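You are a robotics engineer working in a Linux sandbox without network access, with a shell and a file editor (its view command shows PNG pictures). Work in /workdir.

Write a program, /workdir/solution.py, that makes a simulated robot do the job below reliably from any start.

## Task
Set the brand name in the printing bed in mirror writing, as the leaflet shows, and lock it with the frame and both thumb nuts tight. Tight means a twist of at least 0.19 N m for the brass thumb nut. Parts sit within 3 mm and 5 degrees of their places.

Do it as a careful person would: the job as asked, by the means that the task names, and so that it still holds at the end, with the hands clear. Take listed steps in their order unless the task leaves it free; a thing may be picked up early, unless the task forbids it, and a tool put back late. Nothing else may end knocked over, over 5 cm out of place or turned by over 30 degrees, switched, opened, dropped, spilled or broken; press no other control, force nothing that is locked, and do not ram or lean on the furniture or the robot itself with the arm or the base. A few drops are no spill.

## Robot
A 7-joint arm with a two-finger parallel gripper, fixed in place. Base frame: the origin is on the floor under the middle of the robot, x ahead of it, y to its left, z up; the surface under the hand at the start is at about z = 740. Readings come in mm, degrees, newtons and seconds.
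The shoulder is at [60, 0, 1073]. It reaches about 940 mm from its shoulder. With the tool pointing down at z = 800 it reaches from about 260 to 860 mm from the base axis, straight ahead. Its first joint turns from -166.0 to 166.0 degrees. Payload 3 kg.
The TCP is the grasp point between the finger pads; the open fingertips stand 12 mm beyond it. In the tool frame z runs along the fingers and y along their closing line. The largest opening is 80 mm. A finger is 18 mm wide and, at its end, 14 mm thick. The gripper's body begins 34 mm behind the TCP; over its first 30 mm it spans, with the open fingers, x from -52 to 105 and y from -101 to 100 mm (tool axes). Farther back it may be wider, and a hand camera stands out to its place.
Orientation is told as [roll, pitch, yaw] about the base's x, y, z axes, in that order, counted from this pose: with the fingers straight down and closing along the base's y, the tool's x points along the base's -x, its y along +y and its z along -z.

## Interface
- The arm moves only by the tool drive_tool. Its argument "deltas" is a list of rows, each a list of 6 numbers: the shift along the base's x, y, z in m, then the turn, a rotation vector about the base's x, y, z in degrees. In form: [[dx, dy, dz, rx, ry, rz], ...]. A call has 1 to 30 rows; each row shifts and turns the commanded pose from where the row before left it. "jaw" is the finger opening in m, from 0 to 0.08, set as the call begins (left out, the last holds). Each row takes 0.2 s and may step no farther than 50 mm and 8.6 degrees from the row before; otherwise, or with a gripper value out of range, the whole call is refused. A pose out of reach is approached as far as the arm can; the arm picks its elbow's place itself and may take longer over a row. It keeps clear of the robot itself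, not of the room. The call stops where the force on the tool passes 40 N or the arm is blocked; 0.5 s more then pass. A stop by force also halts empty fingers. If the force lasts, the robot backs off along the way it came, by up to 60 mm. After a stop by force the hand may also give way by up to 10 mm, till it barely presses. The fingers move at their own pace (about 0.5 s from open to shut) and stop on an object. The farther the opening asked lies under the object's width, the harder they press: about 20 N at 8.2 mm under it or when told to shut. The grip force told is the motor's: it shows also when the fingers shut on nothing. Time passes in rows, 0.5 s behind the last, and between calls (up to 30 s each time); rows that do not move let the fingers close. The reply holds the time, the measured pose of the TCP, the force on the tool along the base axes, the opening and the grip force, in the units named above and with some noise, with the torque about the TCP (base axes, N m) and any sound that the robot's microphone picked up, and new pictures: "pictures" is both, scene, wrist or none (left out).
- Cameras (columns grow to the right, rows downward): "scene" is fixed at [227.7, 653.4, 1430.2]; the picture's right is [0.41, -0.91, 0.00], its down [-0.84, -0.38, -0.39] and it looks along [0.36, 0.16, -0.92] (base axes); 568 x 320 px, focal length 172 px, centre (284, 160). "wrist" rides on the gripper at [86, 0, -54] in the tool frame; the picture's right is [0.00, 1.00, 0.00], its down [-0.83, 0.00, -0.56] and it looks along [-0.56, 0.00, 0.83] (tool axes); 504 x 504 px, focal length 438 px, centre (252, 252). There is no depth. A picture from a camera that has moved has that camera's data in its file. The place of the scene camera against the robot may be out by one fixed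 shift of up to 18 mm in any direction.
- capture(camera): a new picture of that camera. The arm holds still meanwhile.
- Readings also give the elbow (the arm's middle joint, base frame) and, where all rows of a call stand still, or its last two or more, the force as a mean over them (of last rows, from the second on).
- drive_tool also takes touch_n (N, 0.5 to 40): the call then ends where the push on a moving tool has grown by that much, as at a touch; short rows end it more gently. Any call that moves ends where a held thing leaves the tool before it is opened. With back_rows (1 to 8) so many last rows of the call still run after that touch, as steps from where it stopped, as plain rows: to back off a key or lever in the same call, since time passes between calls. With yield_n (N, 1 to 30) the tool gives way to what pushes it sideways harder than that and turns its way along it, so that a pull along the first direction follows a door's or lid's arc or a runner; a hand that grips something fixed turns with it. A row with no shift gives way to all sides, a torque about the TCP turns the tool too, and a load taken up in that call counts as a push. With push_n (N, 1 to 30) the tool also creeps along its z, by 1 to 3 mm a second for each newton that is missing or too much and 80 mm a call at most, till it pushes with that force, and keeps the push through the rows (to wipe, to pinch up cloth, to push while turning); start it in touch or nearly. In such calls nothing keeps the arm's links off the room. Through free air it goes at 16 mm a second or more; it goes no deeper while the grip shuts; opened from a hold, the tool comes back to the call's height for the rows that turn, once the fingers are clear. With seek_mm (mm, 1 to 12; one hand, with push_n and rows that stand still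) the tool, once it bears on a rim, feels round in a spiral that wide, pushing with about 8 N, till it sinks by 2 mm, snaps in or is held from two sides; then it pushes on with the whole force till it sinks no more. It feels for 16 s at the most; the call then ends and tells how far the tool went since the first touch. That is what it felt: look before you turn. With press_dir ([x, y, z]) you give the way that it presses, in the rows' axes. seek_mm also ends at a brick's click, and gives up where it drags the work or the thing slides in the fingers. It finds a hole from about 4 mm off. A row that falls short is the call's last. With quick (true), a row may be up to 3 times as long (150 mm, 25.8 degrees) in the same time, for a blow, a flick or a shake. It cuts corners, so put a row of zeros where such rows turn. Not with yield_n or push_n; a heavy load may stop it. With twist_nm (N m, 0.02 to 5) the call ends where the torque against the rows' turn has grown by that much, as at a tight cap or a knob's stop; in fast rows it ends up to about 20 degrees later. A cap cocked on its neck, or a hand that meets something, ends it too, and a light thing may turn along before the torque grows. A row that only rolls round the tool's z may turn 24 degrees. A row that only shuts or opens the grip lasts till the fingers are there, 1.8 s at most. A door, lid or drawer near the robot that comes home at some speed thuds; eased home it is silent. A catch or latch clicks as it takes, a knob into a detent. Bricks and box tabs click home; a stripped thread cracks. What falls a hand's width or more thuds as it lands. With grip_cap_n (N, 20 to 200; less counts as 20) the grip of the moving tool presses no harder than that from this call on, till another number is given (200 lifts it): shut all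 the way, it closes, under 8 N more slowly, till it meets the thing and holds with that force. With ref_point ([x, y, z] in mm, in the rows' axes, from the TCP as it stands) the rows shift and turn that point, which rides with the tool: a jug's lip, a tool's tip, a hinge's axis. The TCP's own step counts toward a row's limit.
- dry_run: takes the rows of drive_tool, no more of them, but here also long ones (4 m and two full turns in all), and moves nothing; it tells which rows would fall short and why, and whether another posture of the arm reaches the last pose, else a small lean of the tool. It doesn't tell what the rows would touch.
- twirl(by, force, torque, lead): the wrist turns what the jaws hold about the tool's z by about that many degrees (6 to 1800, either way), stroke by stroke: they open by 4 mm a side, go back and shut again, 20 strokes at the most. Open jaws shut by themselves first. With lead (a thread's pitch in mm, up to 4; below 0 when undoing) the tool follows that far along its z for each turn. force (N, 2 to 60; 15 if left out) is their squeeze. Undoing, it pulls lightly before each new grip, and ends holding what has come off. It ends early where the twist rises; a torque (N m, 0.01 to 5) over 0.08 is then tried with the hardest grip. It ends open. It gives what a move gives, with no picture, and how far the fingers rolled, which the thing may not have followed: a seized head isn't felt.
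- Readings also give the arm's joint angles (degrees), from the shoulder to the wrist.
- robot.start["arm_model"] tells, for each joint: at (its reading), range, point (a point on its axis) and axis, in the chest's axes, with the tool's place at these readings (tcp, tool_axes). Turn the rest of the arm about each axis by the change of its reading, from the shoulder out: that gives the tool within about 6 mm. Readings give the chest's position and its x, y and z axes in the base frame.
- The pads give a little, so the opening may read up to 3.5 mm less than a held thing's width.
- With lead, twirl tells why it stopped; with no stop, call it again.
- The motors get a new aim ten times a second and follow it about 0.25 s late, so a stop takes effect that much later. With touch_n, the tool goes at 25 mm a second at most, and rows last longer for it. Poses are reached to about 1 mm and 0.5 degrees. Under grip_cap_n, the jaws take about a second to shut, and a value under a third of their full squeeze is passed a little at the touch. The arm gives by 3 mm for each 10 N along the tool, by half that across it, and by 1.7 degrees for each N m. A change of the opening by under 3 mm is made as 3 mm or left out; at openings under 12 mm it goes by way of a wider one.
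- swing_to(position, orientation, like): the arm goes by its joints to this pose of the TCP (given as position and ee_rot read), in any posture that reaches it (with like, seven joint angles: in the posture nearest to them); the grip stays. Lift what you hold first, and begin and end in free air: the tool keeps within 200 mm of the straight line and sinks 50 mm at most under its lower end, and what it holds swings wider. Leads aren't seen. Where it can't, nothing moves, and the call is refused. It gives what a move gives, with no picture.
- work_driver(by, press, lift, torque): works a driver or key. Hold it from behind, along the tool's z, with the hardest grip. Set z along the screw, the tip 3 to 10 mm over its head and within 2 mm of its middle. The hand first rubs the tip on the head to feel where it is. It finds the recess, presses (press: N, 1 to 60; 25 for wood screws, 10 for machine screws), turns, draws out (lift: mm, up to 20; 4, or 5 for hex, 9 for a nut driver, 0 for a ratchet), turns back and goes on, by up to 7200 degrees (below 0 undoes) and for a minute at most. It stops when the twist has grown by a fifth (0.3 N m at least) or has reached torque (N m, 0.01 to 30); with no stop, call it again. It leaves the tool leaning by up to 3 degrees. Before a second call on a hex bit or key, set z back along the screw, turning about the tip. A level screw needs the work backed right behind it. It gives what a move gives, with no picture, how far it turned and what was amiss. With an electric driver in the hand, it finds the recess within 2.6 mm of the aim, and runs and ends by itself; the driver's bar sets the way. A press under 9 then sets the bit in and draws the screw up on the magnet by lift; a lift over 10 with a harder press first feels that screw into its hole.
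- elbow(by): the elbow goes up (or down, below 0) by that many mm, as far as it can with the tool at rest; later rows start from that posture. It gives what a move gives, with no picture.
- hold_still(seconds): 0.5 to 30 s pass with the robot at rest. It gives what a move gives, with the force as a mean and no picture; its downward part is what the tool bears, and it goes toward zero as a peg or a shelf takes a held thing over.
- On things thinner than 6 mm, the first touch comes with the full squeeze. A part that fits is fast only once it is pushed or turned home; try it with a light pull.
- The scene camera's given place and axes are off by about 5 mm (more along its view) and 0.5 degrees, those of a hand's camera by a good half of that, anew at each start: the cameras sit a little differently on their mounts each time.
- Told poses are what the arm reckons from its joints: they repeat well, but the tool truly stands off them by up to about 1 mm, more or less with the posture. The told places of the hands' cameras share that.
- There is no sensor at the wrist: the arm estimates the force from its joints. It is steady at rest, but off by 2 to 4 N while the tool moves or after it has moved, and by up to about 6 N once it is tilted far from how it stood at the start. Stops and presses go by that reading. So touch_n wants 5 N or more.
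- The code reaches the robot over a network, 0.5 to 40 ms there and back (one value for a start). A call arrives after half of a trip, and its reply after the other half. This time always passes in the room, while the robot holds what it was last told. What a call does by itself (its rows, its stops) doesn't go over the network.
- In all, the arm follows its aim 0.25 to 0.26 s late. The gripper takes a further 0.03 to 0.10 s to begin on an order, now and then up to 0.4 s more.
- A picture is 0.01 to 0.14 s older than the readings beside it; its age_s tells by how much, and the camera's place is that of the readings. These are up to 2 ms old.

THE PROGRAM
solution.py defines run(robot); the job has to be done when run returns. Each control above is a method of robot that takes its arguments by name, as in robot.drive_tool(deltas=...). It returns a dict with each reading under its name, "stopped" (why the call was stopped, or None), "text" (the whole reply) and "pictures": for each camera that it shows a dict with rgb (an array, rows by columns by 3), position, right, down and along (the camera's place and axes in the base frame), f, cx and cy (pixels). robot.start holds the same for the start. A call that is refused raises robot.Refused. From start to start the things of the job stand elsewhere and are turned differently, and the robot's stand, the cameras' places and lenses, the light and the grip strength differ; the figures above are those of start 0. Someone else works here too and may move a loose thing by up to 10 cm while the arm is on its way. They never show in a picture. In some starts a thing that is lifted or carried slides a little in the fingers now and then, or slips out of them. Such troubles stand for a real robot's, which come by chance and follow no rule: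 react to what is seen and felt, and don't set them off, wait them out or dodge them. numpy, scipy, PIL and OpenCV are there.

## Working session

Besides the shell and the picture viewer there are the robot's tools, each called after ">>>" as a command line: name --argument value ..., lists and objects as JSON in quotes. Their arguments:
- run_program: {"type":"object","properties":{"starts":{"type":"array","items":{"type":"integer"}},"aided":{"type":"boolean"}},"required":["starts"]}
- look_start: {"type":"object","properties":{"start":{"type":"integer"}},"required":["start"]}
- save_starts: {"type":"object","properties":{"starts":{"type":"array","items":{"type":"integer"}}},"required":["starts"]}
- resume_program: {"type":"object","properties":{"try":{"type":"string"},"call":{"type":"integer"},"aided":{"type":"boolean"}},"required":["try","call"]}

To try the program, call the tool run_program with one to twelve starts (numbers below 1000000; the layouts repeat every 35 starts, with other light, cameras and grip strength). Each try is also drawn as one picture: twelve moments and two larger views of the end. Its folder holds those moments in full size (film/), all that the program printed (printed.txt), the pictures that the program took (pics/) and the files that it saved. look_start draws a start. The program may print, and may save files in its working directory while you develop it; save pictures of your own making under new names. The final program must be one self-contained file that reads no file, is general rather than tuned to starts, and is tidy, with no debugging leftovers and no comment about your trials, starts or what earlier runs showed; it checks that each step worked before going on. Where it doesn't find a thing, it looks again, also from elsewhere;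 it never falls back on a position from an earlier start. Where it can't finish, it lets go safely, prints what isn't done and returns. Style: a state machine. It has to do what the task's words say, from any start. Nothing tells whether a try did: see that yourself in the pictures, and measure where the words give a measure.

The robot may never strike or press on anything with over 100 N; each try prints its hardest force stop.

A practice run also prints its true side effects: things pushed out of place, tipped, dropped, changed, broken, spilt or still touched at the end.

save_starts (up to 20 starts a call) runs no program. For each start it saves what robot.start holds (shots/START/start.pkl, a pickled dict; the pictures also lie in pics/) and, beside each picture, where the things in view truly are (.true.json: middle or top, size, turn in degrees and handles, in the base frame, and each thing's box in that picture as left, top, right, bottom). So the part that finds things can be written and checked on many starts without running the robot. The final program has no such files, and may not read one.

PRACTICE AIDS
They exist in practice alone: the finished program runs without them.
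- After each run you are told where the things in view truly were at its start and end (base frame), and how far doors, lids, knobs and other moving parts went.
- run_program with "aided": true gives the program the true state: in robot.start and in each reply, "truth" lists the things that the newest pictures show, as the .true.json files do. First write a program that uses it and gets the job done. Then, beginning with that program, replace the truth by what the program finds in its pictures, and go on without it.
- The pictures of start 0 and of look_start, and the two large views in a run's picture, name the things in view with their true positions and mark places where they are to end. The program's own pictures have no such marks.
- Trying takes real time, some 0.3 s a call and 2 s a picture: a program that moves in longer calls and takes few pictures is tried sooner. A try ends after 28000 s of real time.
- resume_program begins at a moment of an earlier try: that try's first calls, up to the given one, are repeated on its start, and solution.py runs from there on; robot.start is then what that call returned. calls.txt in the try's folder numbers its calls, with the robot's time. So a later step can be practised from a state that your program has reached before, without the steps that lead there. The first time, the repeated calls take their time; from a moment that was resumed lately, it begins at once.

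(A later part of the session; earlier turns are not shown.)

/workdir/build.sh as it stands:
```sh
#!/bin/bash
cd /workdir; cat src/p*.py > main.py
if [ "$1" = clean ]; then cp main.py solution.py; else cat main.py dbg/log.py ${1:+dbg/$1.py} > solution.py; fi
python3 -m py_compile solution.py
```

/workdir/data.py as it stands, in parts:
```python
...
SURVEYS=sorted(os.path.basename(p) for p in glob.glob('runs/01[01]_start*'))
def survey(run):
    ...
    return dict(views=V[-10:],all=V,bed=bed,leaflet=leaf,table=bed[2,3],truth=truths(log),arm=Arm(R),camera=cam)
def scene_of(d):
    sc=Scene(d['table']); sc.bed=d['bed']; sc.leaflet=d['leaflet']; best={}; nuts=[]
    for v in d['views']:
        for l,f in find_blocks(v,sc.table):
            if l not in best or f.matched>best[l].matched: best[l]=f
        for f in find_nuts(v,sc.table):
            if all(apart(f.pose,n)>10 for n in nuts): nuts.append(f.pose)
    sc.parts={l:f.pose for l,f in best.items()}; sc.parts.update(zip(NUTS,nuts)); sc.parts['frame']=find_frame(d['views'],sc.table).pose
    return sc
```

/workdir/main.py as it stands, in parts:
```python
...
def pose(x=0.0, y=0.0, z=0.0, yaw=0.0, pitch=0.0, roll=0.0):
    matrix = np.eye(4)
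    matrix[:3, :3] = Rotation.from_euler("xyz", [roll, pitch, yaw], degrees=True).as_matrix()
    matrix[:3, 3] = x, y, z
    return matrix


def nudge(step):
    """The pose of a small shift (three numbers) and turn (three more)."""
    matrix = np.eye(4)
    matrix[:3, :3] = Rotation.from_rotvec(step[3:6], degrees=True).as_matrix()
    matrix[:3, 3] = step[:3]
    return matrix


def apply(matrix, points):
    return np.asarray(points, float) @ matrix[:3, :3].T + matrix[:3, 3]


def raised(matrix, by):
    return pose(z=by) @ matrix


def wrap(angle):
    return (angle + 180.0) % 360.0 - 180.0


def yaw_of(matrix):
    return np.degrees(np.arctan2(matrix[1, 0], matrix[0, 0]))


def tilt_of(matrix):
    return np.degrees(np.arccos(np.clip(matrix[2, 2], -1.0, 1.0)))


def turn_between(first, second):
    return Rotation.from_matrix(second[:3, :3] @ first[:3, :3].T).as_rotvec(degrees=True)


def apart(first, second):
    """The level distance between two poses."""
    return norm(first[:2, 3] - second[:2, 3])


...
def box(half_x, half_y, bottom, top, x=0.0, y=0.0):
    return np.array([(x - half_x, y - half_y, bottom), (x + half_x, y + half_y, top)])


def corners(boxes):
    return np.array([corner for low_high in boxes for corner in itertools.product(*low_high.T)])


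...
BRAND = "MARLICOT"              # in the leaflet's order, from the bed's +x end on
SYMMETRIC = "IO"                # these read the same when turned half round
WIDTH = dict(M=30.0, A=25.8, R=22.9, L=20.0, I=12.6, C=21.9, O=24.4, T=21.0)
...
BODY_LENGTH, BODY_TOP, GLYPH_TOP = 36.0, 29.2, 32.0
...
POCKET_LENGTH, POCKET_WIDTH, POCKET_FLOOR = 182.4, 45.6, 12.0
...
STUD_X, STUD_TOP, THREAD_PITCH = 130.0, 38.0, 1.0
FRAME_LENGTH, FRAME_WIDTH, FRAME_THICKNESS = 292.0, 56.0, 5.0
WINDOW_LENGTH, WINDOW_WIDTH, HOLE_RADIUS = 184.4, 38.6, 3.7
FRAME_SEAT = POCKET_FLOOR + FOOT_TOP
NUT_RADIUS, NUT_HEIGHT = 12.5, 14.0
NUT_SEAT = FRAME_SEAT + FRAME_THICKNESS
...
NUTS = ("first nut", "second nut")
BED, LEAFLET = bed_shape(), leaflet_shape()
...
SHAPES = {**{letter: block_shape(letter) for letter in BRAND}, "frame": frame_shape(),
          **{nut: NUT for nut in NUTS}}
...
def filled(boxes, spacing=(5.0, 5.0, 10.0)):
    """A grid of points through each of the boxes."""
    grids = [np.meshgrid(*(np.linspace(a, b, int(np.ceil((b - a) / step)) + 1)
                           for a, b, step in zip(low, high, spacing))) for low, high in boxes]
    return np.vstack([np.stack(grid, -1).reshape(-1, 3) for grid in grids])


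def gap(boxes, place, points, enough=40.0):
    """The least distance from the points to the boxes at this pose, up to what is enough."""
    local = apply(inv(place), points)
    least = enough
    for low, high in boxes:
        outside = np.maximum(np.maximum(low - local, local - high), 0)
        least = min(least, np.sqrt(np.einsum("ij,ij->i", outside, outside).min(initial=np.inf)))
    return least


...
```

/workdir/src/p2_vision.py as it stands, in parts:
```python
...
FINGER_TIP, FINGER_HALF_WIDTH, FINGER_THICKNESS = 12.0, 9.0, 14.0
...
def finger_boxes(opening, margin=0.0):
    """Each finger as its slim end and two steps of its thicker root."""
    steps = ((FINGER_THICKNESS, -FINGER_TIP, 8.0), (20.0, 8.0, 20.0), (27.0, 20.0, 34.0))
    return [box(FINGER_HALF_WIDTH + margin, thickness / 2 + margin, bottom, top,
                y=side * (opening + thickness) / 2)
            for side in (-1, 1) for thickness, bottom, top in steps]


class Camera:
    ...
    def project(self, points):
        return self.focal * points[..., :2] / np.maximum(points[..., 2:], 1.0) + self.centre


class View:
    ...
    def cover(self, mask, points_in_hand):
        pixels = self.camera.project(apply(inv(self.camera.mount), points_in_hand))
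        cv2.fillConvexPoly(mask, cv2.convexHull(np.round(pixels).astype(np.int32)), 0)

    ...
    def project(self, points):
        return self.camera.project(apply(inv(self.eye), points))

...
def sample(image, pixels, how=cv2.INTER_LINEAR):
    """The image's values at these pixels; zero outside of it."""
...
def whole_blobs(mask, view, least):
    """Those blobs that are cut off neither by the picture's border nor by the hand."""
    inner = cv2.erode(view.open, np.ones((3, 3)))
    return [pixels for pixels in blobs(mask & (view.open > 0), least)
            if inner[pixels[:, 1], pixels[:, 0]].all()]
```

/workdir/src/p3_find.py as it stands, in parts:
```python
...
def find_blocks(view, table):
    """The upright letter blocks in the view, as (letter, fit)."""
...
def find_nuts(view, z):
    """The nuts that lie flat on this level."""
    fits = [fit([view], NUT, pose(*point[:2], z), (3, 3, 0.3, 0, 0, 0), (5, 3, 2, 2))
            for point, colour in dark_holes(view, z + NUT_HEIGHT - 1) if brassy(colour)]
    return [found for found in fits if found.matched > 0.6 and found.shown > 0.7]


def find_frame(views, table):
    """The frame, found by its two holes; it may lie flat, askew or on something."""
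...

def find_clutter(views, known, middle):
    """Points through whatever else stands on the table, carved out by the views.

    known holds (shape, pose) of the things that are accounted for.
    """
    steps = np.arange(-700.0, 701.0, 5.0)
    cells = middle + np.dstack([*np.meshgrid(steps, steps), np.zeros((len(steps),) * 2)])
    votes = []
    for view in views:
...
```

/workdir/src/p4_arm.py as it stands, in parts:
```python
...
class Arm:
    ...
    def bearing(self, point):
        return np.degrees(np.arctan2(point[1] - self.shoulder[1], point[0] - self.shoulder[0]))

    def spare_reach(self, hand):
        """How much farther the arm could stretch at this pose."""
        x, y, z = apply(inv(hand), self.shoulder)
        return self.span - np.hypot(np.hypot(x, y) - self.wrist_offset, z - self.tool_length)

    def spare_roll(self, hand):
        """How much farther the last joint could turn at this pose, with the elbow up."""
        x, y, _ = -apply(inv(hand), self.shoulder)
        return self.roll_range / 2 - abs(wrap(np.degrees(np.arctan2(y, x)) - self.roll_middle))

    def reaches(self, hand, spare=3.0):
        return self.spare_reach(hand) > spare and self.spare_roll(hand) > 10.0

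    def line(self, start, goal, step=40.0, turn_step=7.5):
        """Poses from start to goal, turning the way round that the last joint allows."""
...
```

View /workdir/v/a.png

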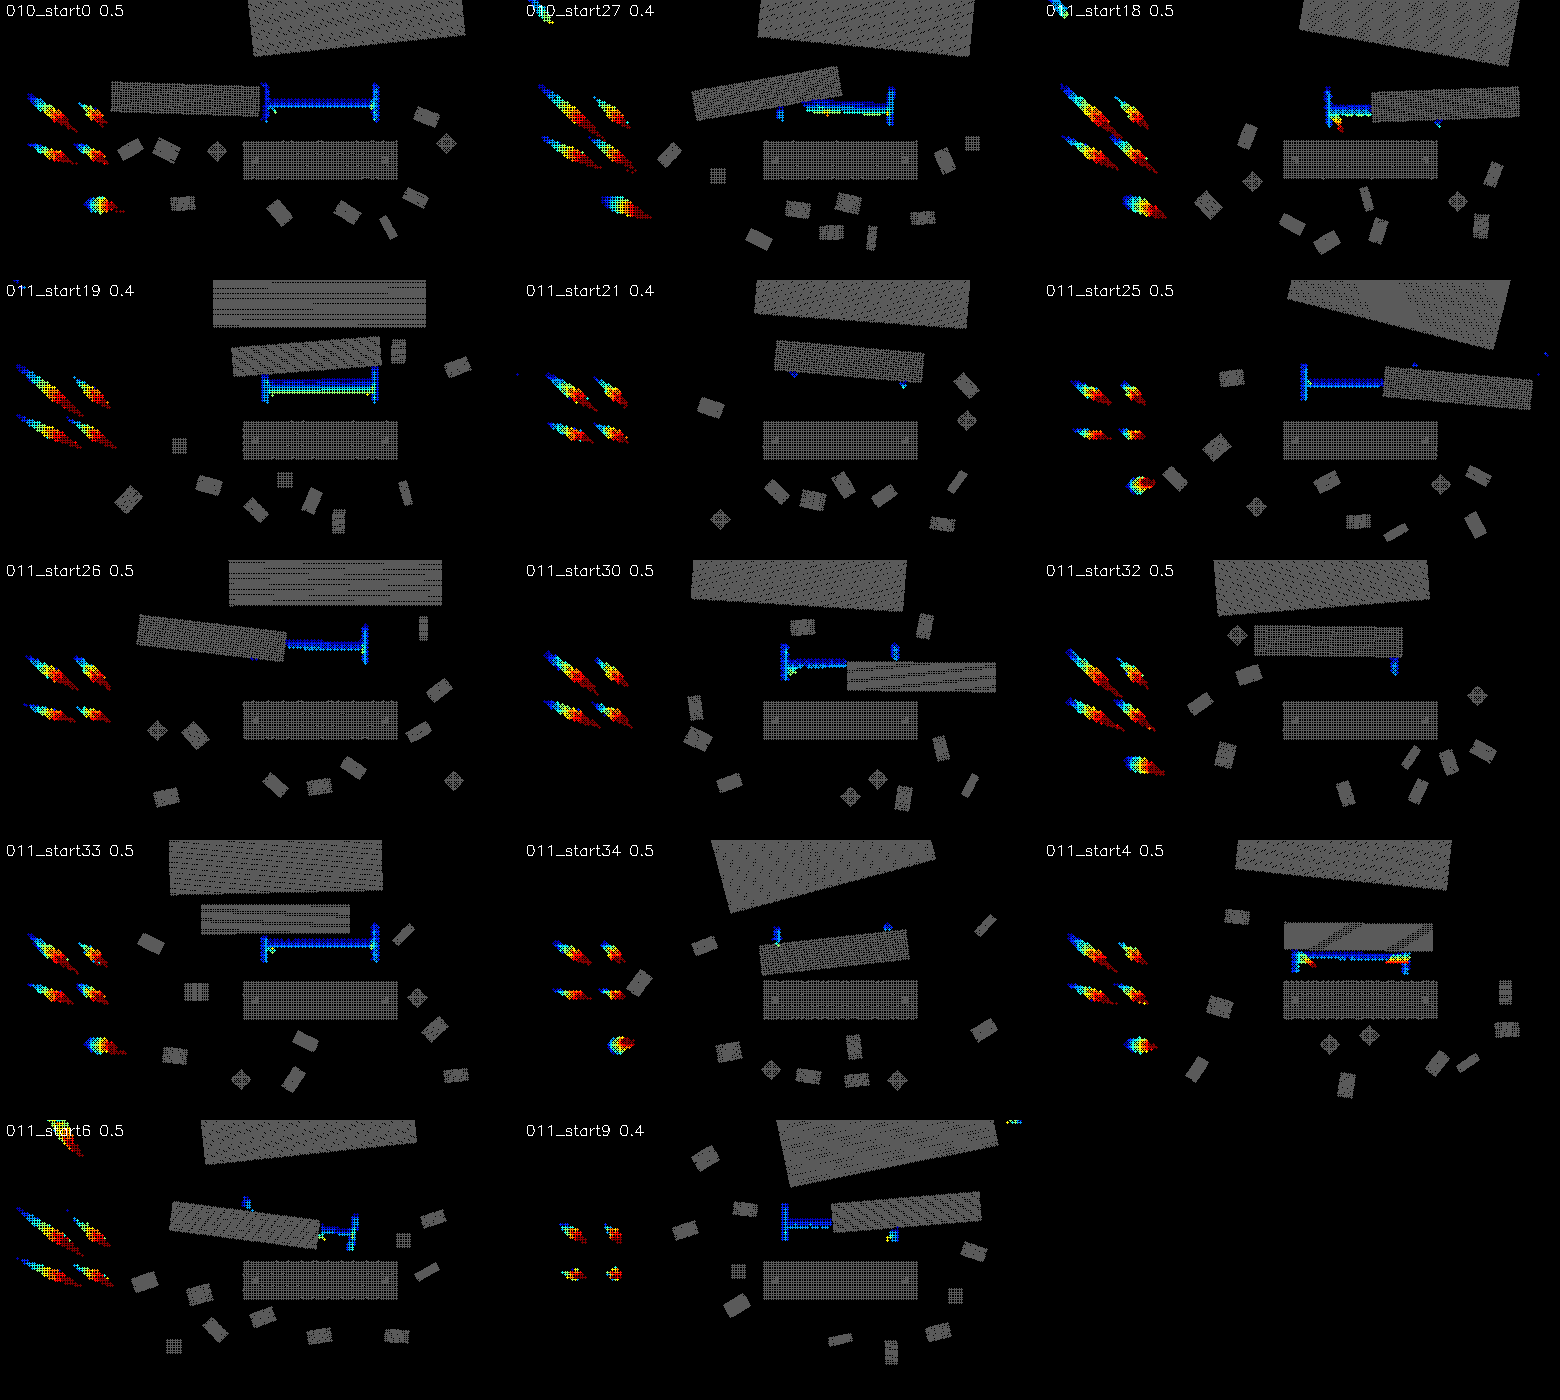

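```bash
cd /workdir; python3 - <<'EOF'
s=open('src/p3_find.py').read()
i=s.index('def find_clutter')
s=s[:i]+'''def clutter_votes(view, known):
    """For each pixel: 1 on a thing that isn't among the known (shape, pose), far less on table."""
    told = view.open.copy()
    for shape, place in known:
        for part in shape.boxes:
            view.cover(told, apply(inv(view.hand) @ place, corners([part + [[-5], [5]]])))
    votes = np.zeros(told.shape, np.float32)
    if told.mean() > 0.25:
        shade = np.log(view.rgb + 10)
        shade -= np.median(shade[told > 0], axis=0)
        light = shade.mean(-1)
        plain = (norm(shade - light[..., None], axis=-1) < 0.15) & (light > -0.8)
        votes[plain & (told > 0)] = -100
        for pixels in whole_blobs(~plain & (told > 0), view, 20):
            votes[pixels[:, 1], pixels[:, 0]] = 1
    return votes


'''
open('src/p3_find.py','w').write(s)
EOF
cat > src/p5_scene.py <<'EOF'
# ---------------------------------------------------------------------------------------------
# What stands on the table, and room for the hand
# ---------------------------------------------------------------------------------------------

HAND_BOXES = [box(46, 101, 34, 100, x=6), box(34, 24, 34, 100, x=-74),
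              box(52, 52, 100, 160), box(75, 75, 160, 290)]


def filled(boxes, spacing=(5.0, 5.0, 10.0)):
    """A grid of points through each of the boxes."""
    grids = [np.meshgrid(*(np.linspace(a, b, int(np.ceil((b - a) / step)) + 1)
                           for a, b, step in zip(low, high, spacing))) for low, high in boxes]
    return np.vstack([np.stack(grid, -1).reshape(-1, 3) for grid in grids])


def gap(boxes, place, points, enough=30.0):
    """The least distance from the points to the boxes at this pose, up to what is enough."""
    local = apply(inv(place), points)
    local = local[((local > np.min(boxes, (0, 1)) - enough)
                   & (local < np.max(boxes, (0, 1)) + enough)).all(1)]
    return min(norm(np.maximum(np.maximum(low - local, local - high), 0), axis=1).min(initial=enough)
               for low, high in boxes)


def lowest(boxes, place):
    return apply(place, corners(boxes))[:, 2].min()


class Scene:
    """The poses of the known things, and the space that other things may take up."""

    LEVELS = np.arange(4.0, 125.0, 10.0)

    def __init__(self, table):
        self.table = table
        self.bed = self.leaflet = None
        self.loose = {}             # parts, in the base frame
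        self.seated = {}            # parts, in the bed's frame
        self.cells = self.votes = None
        self.clutter = np.empty((0, 3))

    def things(self, without=None):
        things = [(BED, self.bed), (LEAFLET, self.leaflet)]
        things += [(SHAPES[name], place) for name, place in self.loose.items() if name != without]
        things += [(SHAPES[name], self.bed @ place) for name, place in self.seated.items()]
        return [(shape, place) for shape, place in things if place is not None]

    def known_points(self, without=None):
        return np.vstack([np.empty((0, 3))] + [apply(place, filled(shape.boxes))
                                               for shape, place in self.things(without)])

    def carve(self, view):
        """Narrows down the space of the unknown things by one more view."""
        if self.cells is None:
            steps = np.arange(-700.0, 701.0, 5.0)
            grid = np.meshgrid(steps, self.LEVELS, steps, indexing="xy")
            self.cells = self.bed[:3, 3] + np.stack([grid[0], grid[2], grid[1]], -1)
            self.votes = np.zeros(self.cells.shape[:-1])
        votes = clutter_votes(view, self.things())
        self.votes += [sample(votes, view.project(level), cv2.INTER_NEAREST) for level in self.cells]
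        taken = self.votes >= 2
        for under, over in zip(taken, taken[1:]):
            over &= cv2.dilate(under.astype(np.uint8), np.ones((3, 3))) > 0
        self.clutter = self.cells[taken]

    def room(self, hand, points):
        """The room that the hand's body has at this pose."""
        return min(gap(HAND_BOXES, hand, points), lowest(HAND_BOXES, hand) - self.table)


# ---------------------------------------------------------------------------------------------
# Planning grasps and ways
# ---------------------------------------------------------------------------------------------

# The hand's pose in the part's frame, the width gripped, how much deeper the fingers should get
# if they can, and whether the part can be set into the bed with this grasp.
Grasp = namedtuple("Grasp", "hand width sink sets")

JAW_PLAY = 12.0                 # how much wider than a part the fingers open
CARRY_HEIGHT = 52.0             # over the table: above any loose part and the letters in the bed
HOVER = 70.0


def grasps_of(name):
    """The grasps of a part, each with its cost."""
    pitches = (0, -10, 10, -20, 20, -30, 30, -38, 38, 45)
    if name in BRAND:
        aside = max(0.0, FINGER_HALF_WIDTH + 2.5 - WIDTH[name] / 2)
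        for flip in (0, 180) if name in SYMMETRIC else (0,):
            for yaw in (180, 0):
                hand = pose(yaw=flip) @ pose(-aside, 0, 27, yaw)
                yield Grasp(hand, BODY_LENGTH, 0, True), 0 if yaw else 4
        for yaw, pitch in itertools.product(range(0, 360, 90), pitches):
            width = WIDTH[name] if yaw % 180 else BODY_LENGTH
            yield Grasp(pose(0, 0, 27, yaw, pitch), width, 0, False), 20 + abs(pitch) / 4 + yaw % 180 / 30
    elif name in NUTS:
        for yaw, pitch in itertools.product(range(0, 360, 20), pitches):
            tips = FINGER_TIP * np.cos(np.radians(pitch)) + FINGER_HALF_WIDTH * abs(np.sin(np.radians(pitch)))
            yield (Grasp(pose(0, 0, tips + 2, yaw, pitch), 2 * NUT_RADIUS, 0, not pitch),
                   20 + abs(pitch) / 4 if pitch else 0)
    else:
        rail = (FRAME_WIDTH - WINDOW_WIDTH) / 2
        for yaw, x in itertools.product((0, 180), (-16, -28, 0, 14)):
            hand = pose(yaw=yaw) @ pose(x, 0, FINGER_TIP + 1)
            yield Grasp(hand, FRAME_WIDTH, 4, True), abs(x + 16) / 5
        for yaw, x, side, pitch, roll in itertools.product(
                (0, 180), (0, -25, 25, -50, 50), (-1, 1), (0, -12, 12), (0, -8, 8, -16, 16)):
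            tips = pose(x, side * (FRAME_WIDTH - rail) / 2, 1, yaw, pitch, roll)
            yield (Grasp(tips @ pose(z=FINGER_TIP), rail, 5, False),
                   20 + abs(x) / 8 + abs(pitch) / 4 + abs(roll) / 8)


def seats_of(name):
    """The poses in the bed's frame that a part may end in."""
    if name in BRAND:
        index = BRAND.index(name)
        spare = POCKET_LENGTH - sum(WIDTH.values())
        x = (POCKET_LENGTH / 2 - sum(WIDTH[letter] for letter in BRAND[:index]) - WIDTH[name] / 2
             - spare * (0.2 + 0.075 * index))
        return [pose(x, 0, POCKET_FLOOR, yaw) for yaw in ((0, 180) if name in SYMMETRIC else (0,))]
    if name in NUTS:
        x = STUD_X if name == NUTS[0] else -STUD_X
        return [pose(x, 0, NUT_SEAT, yaw) for yaw in range(0, 360, 20)]
    return [pose(0, 0, FRAME_SEAT, yaw) for yaw in (0, 180)]


class Planner:
    def __init__(self, arm, scene):
        self.arm, self.scene = arm, scene

    def seat_for(self, name, held):
        """The seat that the part can be set into, held like this, or None; best mid-range."""
        seats = [seat for seat in seats_of(name)
                 if self.arm.reaches(self.scene.bed @ seat @ inv(held), spare_roll=20)]
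        return max(seats, default=None,
                   key=lambda seat: self.arm.spare_roll(self.scene.bed @ seat @ inv(held)))

    def ranked_grasps(self, name, place, setting_only=False):
        """The grasps that reach the part at this pose, as (cost, grasp), the best first."""
        known, ranked = self.scene.known_points(without=name), []
        for grasp, cost in sorted(grasps_of(name), key=lambda each: each[1]):
            hand = place @ grasp.hand
            fingers = finger_boxes(grasp.width + JAW_PLAY)
            if (ranked and cost > min(ranked)[0] + 8 or setting_only and not grasp.sets
                    or not self.arm.reaches(hand) or lowest(fingers, hand) < self.scene.table
                    or grasp.sets and self.seat_for(name, inv(grasp.hand)) is None):
                continue
            for points, weight in ((known, 1.0), (self.scene.clutter, 0.4)):
                tight_body = max(0.0, 1 - self.scene.room(hand, points) / 10)
                tight_fingers = max(0.0, 1 - gap(fingers, hand, points) / 4)
                cost += weight * (200 * tight_body ** 2 + 50 * tight_fingers ** 2)
            cost += tilt_of(hand) / 4 + max(0.0, 15 - self.arm.spare_reach(hand)) / 2
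            cost += norm(turn_between(self.arm.aim, hand)) / 100
            ranked.append((cost, len(ranked), grasp))
        return [(cost, grasp) for cost, _, grasp in sorted(ranked) if cost < 150]

    def free_place(self, name, held, opening):
        """A clear place among the other things, where the held part can be taken afresh."""
        scene = self.scene
        points = np.vstack([scene.known_points(without=name), scene.clutter])
        area = cv2.convexHull(scene.area.astype(np.float32))
        now = self.arm.aim @ held
        places = [scene.bed @ pose(x, y, 0, yaw) for x in range(-400, 401, 20)
                  for y in range(-240, 241, 20) for yaw in range(0, 360, 45)]
        places.sort(key=lambda place: apart(place, now) + 0.5 * norm(turn_between(now, place)))
        boxes = SHAPES[name].boxes
        for place in places:
            hand = place @ inv(held)
            outline = apply(place, corners(boxes))[:, :2]
            if (self.arm.reaches(hand, 10) and self.arm.reaches(raised(place, 25), 30, -90)
                    and all(cv2.pointPolygonTest(area, point, False) >= 0 for point in outline)
                    and gap(boxes, place, points) > 18 and scene.room(hand, points) > 10
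                    and gap(finger_boxes(opening), hand, points) > 8
                    and any(cost < 10 for cost, _ in self.ranked_grasps(name, place, True)[:1])):
                return place
        return None

    def way(self, goal, opening, load):
        """Poses up, across at the least clear height, and down; load is (shape, pose in hand)."""
        arm, scene = self.arm, self.scene
        points = np.vstack([scene.known_points(), scene.clutter])
        fingers = finger_boxes(opening)

        def clear(hand):
            bulks = [(fingers, hand)] + [(shape.boxes, hand @ held) for shape, held in load]
            return (arm.spare_reach(hand) > 2 and scene.room(hand, points) > 12
                    and all(lowest(*bulk) > scene.table + CARRY_HEIGHT - 3
                            and gap(*bulk, points) > 5 for bulk in bulks))

        def drawn_in(hand, by):
            return nudge([*(-by * pose(yaw=arm.bearing(hand[:3, 3]))[:3, 0]), 0, 0, 0]) @ hand

        for lift, inward in sorted(itertools.product(range(0, 300, 15), (0, 60, 130)),
                                   key=lambda each: each[0] + each[1] / 2):
            height = min(arm.aim[2, 3], goal[2, 3]) + lift
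            first, last = (raised(end, max(0.0, height - end[2, 3])) for end in (arm.aim, goal))
            stops = [first, drawn_in(first, inward), drawn_in(last, inward), last]
            across = [hand for leg in zip(stops, stops[1:]) for hand in arm.line(*leg, 20, 7.5)]
            if all(clear(hand) for hand in across):
                stops = [arm.aim, *stops, goal]
                return [hand for leg in zip(stops, stops[1:]) for hand in arm.line(*leg)]
        return None


EOF
python3 - <<'EOF'
s=open('/workdir/src/p4_arm.py').read()
s=s.replace("""    def reaches(self, hand, spare=3.0):
        return self.spare_reach(hand) > spare and self.spare_roll(hand) > 10.0
""","""    def reaches(self, hand, spare_reach=3.0, spare_roll=12.0):
        return self.spare_reach(hand) > spare_reach and self.spare_roll(hand) > spare_roll
""")
open('/workdir/src/p4_arm.py','w').write(s)
s=open('/workdir/data.py').read()
i=s.index('def scene_of')
s=s[:i]+'''def scene_of(d):
    sc=Scene(d['table']); sc.bed=d['bed']; sc.leaflet=d['leaflet']; best={}; nuts=[]
    for v in d['views']:
        for l,f in find_blocks(v,sc.table):
            if l not in best or f.matched>best[l].matched: best[l]=f
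        for f in find_nuts(v,sc.table):
            if all(apart(f.pose,n)>10 for n in nuts): nuts.append(f.pose)
    sc.loose={l:f.pose for l,f in best.items()}; sc.loose.update(zip(NUTS,nuts)); sc.loose['frame']=find_frame(d['views'],sc.table).pose
    for v in d['views']+d['all'][-15:-12]: sc.carve(v)
    sc.area=np.vstack([apply(p,corners(s.boxes))[:,:2] for s,p in sc.things() if s is not LEAFLET])
    return sc
'''
open('/workdir/data.py','w').write(s)
EOF
./build.sh; cat > t_plan.py <<'EOF'
from data import *
import time,sys
def desc(g):
    r=Rotation.from_matrix(g.hand[:3,:3]).as_euler('xyz',degrees=True)
    return f"{'SET' if g.sets else 'shift'} w{g.width:.0f} xy{g.hand[0,3]:.0f},{g.hand[1,3]:.0f} rpy{r[0]:.0f},{r[1]:.0f},{r[2]:.0f}"
for run in SURVEYS:
    d=survey(run); sc=scene_of(d); pl=Planner(d['arm'],sc); out=[]; t0=time.time()
    for n in [*BRAND,'frame',*NUTS]:
        P=sc.loose[n]; G=pl.ranked_grasps(n,P)
        if not G: out.append(f'{n}:NONE')
        else:
            c,g=G[0]
            if c>8 or not g.sets:
                o=f'{n}:{c:.0f} {desc(g)}'
                if not g.sets:
                    d['arm'].aim=raised(P@g.hand,60); t=time.time()
                    F=pl.free_place(n,inv(g.hand),g.width+JAW_PLAY)
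                    o+=' -> '+('NOWHERE' if F is None else f'{apart(F,P):.0f}mm {wrap(yaw_of(F)-yaw_of(P)):.0f}deg')+f' {time.time()-t:.1f}s'
                out.append(o)
        sc.seated[n]=seats_of(n)[0]; del sc.loose[n]
    print(run[4:],f'{time.time()-t0:.0f}s',' | '.join(out))
EOF
python3 t_plan.py
```

```text
start0 1s T:46 shift w21 xy0,0 rpy-0,45,90 -> 63mm 16deg 0.4s | frame:22 shift w9 xy0,-24 rpy0,0,180 -> NOWHERE 0.9s
start27 1s T:36 shift w36 xy0,0 rpy0,30,0 -> 150mm -2deg 0.4s | frame:NONE
start18 1s C:28 shift w22 xy0,0 rpy0,-10,90 -> 37mm 20deg 0.4s
start19 2s R:23 shift w23 xy0,0 rpy0,0,-90 -> 37mm 2deg 0.4s | C:21 shift w36 xy0,0 rpy0,0,0 -> 5mm -67deg 0.4s | frame:28 shift w9 xy-25,-27 rpy-16,0,180 -> NOWHERE 1.1s
start21 1s T:21 shift w36 xy0,0 rpy0,0,0 -> 12mm -36deg 0.4s
start25 1s T:43 shift w21 xy0,0 rpy0,38,-90 -> 34mm 0deg 0.4s
start26 2s R:21 shift w36 xy0,0 rpy0,0,0 -> 2mm 53deg 0.4s | I:23 shift w13 xy0,0 rpy0,0,-90 -> 43mm 0deg 0.5s | frame:26 shift w9 xy2,-24 rpy0,-12,180 -> 103mm -83deg 0.5s
start30 1s frame:23 shift w9 xy0,27 rpy-16,0,0 -> 77mm -89deg 0.5s
start32 3s A:28 shift w26 xy0,0 rpy0,0,-90 -> 50mm 27deg 0.4s | T:30 shift w21 xy0,0 rpy0,0,90 -> 38mm 10deg 0.4s | frame:118 shift w9 xy52,20 rpy-16,-12,180 -> NOWHERE 1.0s | first nut:44 shift w25 xy0,0 rpy0,38,-100 -> 130mm -45deg 0.5s
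start33 2s A:24 shift w26 xy0,0 rpy0,0,-90 -> 15mm 6deg 0.4s | R:20 shift w36 xy0,0 rpy0,0,0 -> 8mm -56deg 0.4s | C:33 shift w22 xy0,0 rpy0,-20,-90 -> 65mm -19deg 0.4s | frame:63 shift w9 xy50,-27 rpy16,0,0 -> 164mm -90deg 0.6s | second nut:25 SET w25 xy0,0 rpy0,0,0
start34 0s A:101 SET w36 xy0,0 rpy0,0,180
start4 3s A:21 shift w36 xy0,0 rpy0,0,0 -> 13mm 55deg 0.4s | R:20 shift w36 xy0,0 rpy0,0,0 -> 8mm 38deg 0.4s | C:31 shift w36 xy0,0 rpy0,-20,180 -> 66mm 5deg 0.4s | frame:26 shift w9 xy0,-27 rpy16,0,0 -> 241mm -89deg 1.0s | second nut:26 shift w25 xy0,0 rpy0,10,-120 -> 29mm -0deg 0.6s
start6 2s A:43 shift w26 xy0,0 rpy0,38,90 -> 53mm 26deg 0.4s | frame:27 shift w9 xy-25,-20 rpy16,0,180 -> NOWHERE 0.9s
start9 2s M:26 shift w36 xy0,0 rpy0,-10,180 -> 52mm 14deg 0.4s | R:10 SET w36 xy-0,0 rpy0,0,0 | frame:23 shift w9 xy-0,-27 rpy-16,0,180 -> NOWHERE 1.2s
```

```bash
cd /workdir; cat > t_plan2.py <<'EOF'
from data import *
import sys
def desc(g):
    r=Rotation.from_matrix(g.hand[:3,:3]).as_euler('xyz',degrees=True)
    return f"{'SET' if g.sets else 'shift'} w{g.width:.0f} xy{g.hand[0,3]:.0f},{g.hand[1,3]:.0f} rpy{r[0]:.0f},{r[1]:.0f},{r[2]:.0f}"
for run,n in [a.split(':') for a in sys.argv[1:]]:
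    d=survey(run); sc=scene_of(d); arm=d['arm']
    for m in [*BRAND,'frame',*NUTS]:
        if m==n: break
        sc.seated[m]=seats_of(m)[0]; del sc.loose[m]
    P=sc.loose[n]; known=sc.known_points(without=n); print(run,n,(inv(sc.bed)@P)[:3,3].round(),Rotation.from_matrix((inv(sc.bed)@P)[:3,:3]).as_euler('xyz',degrees=True).round())
    R=[]
    for g,c in grasps_of(n):
        h=P@g.hand; F=finger_boxes(g.width+JAW_PLAY)
        r=(arm.spare_reach(h),arm.spare_roll(h),lowest(F,h)-sc.table,sc.room(h,known),gap(F,h,known),sc.room(h,sc.clutter),gap(F,h,sc.clutter))
        R.append((-min(r[0],r[1],r[2]+10,r[3],10)+c/10,desc(g),np.round(r).tolist()))
    for r in sorted(R)[:7]: print('  ',r[1:])
EOF
python3 t_plan2.py 011_start32:frame 010_start27:frame 011_start33:frame 011_start34:A 010_start0:T
```

```text
011_start32 frame [-64. 157.  14.] [-0. -0. -1.]
   ('shift w9 xy0,-24 rpy0,0,0', [22.0, 13.0, 15.0, 16.0, 30.0, 0.0, 0.0])
   ('shift w9 xy0,-24 rpy0,0,180', [22.0, 135.0, 15.0, 15.0, 30.0, 0.0, 0.0])
   ('shift w9 xy2,-24 rpy0,-12,180', [33.0, 130.0, 13.0, 16.0, 30.0, 0.0, 0.0])
   ('shift w9 xy2,-24 rpy0,12,0', [33.0, 18.0, 13.0, 15.0, 30.0, 0.0, 0.0])
   ('shift w9 xy-25,-24 rpy0,0,0', [15.0, 11.0, 15.0, 14.0, 30.0, 0.0, 0.0])
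   ('shift w9 xy-25,-24 rpy0,0,180', [15.0, 137.0, 15.0, 13.0, 30.0, 0.0, 0.0])
   ('shift w9 xy25,-24 rpy0,0,0', [29.0, 14.0, 15.0, 18.0, 30.0, 0.0, 0.0])
010_start27 frame [-146.  133.   10.] [   2.    4. -170.]
   ('shift w9 xy-52,25 rpy-8,-12,-0', [7.0, 128.0, 12.0, 3.0, 30.0, 0.0, 5.0])
   ('shift w9 xy-52,25 rpy8,12,180', [7.0, 20.0, 12.0, 3.0, 30.0, 0.0, 5.0])
   ('shift w9 xy0,27 rpy-16,0,0', [11.0, 137.0, 5.0, 0.0, 30.0, 1.0, 4.0])
   ('shift w9 xy0,27 rpy16,0,180', [11.0, 11.0, 5.0, 0.0, 30.0, 28.0, 4.0])
   ('shift w9 xy-2,27 rpy-16,-12,-0', [20.0, 133.0, 5.0, 0.0, 30.0, 0.0, 3.0])
   ('shift w9 xy-2,27 rpy16,12,180', [20.0, 15.0, 5.0, 0.0, 30.0, 24.0, 3.0])
   ('shift w9 xy-25,27 rpy-16,0,0', [18.0, 135.0, 7.0, 0.0, 30.0, 1.0, 0.0])
011_start33 frame [-90. 161.   8.] [-18.  -0.   0.]
   ('shift w9 xy50,-27 rpy16,0,0', [66.0, 15.0, 15.0, 6.0, 30.0, 30.0, 3.0])
   ('shift w9 xy25,-27 rpy16,0,0', [59.0, 13.0, 15.0, 6.0, 30.0, 29.0, 3.0])
   ('shift w9 xy0,-27 rpy16,0,0', [52.0, 11.0, 15.0, 5.0, 30.0, 29.0, 2.0])
   ('shift w9 xy50,-27 rpy-16,0,180', [66.0, 133.0, 15.0, 6.0, 30.0, 29.0, 3.0])
   ('shift w9 xy25,-27 rpy-16,0,180', [59.0, 135.0, 15.0, 5.0, 30.0, 29.0, 3.0])
   ('shift w9 xy-0,-27 rpy-16,0,180', [52.0, 137.0, 15.0, 5.0, 30.0, 29.0, 2.0])
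   ('shift w9 xy52,-27 rpy-16,-12,180', [75.0, 132.0, 13.0, 5.0, 30.0, 18.0, 2.0])
011_start34 A [-401.   34.   -0.] [  0.   0. 144.]
   ('SET w36 xy0,0 rpy0,0,180', [62.0, 22.0, 15.0, 30.0, 30.0, 0.0, 0.0])
   ('SET w36 xy0,0 rpy0,0,0', [62.0, 126.0, 15.0, 30.0, 30.0, 0.0, 0.0])
   ('shift w36 xy0,0 rpy0,0,0', [62.0, 126.0, 15.0, 30.0, 30.0, 0.0, 0.0])
   ('shift w36 xy0,0 rpy0,0,180', [62.0, 22.0, 15.0, 30.0, 30.0, 0.0, 0.0])
   ('shift w36 xy0,0 rpy0,-10,0', [93.0, 126.0, 14.0, 30.0, 30.0, 0.0, 3.0])
   ('shift w36 xy0,0 rpy0,-10,180', [27.0, 23.0, 14.0, 30.0, 30.0, 0.0, 0.0])
   ('shift w36 xy0,0 rpy0,10,0', [27.0, 125.0, 14.0, 30.0, 30.0, 0.0, 0.0])
010_start0 T [-379.   21.   -0.] [  0.   0. -61.]
   ('SET w36 xy-1,0 rpy0,0,180', [14.0, 107.0, 15.0, 30.0, 30.0, 0.0, 4.0])
   ('SET w36 xy-1,0 rpy0,0,0', [14.0, 41.0, 15.0, 30.0, 30.0, 0.0, 4.0])
   ('shift w36 xy0,0 rpy0,0,0', [15.0, 41.0, 15.0, 30.0, 30.0, 0.0, 4.0])
   ('shift w36 xy0,0 rpy0,0,180', [15.0, 107.0, 15.0, 30.0, 30.0, 0.0, 4.0])
   ('shift w36 xy0,0 rpy0,-10,180', [45.0, 106.0, 14.0, 30.0, 30.0, 0.0, 4.0])
   ('shift w36 xy0,0 rpy0,10,0', [45.0, 42.0, 14.0, 30.0, 30.0, 0.0, 4.0])
   ('shift w21 xy0,0 rpy0,0,-90', [15.0, 131.0, 15.0, 30.0, 30.0, 0.0, 28.0])
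```

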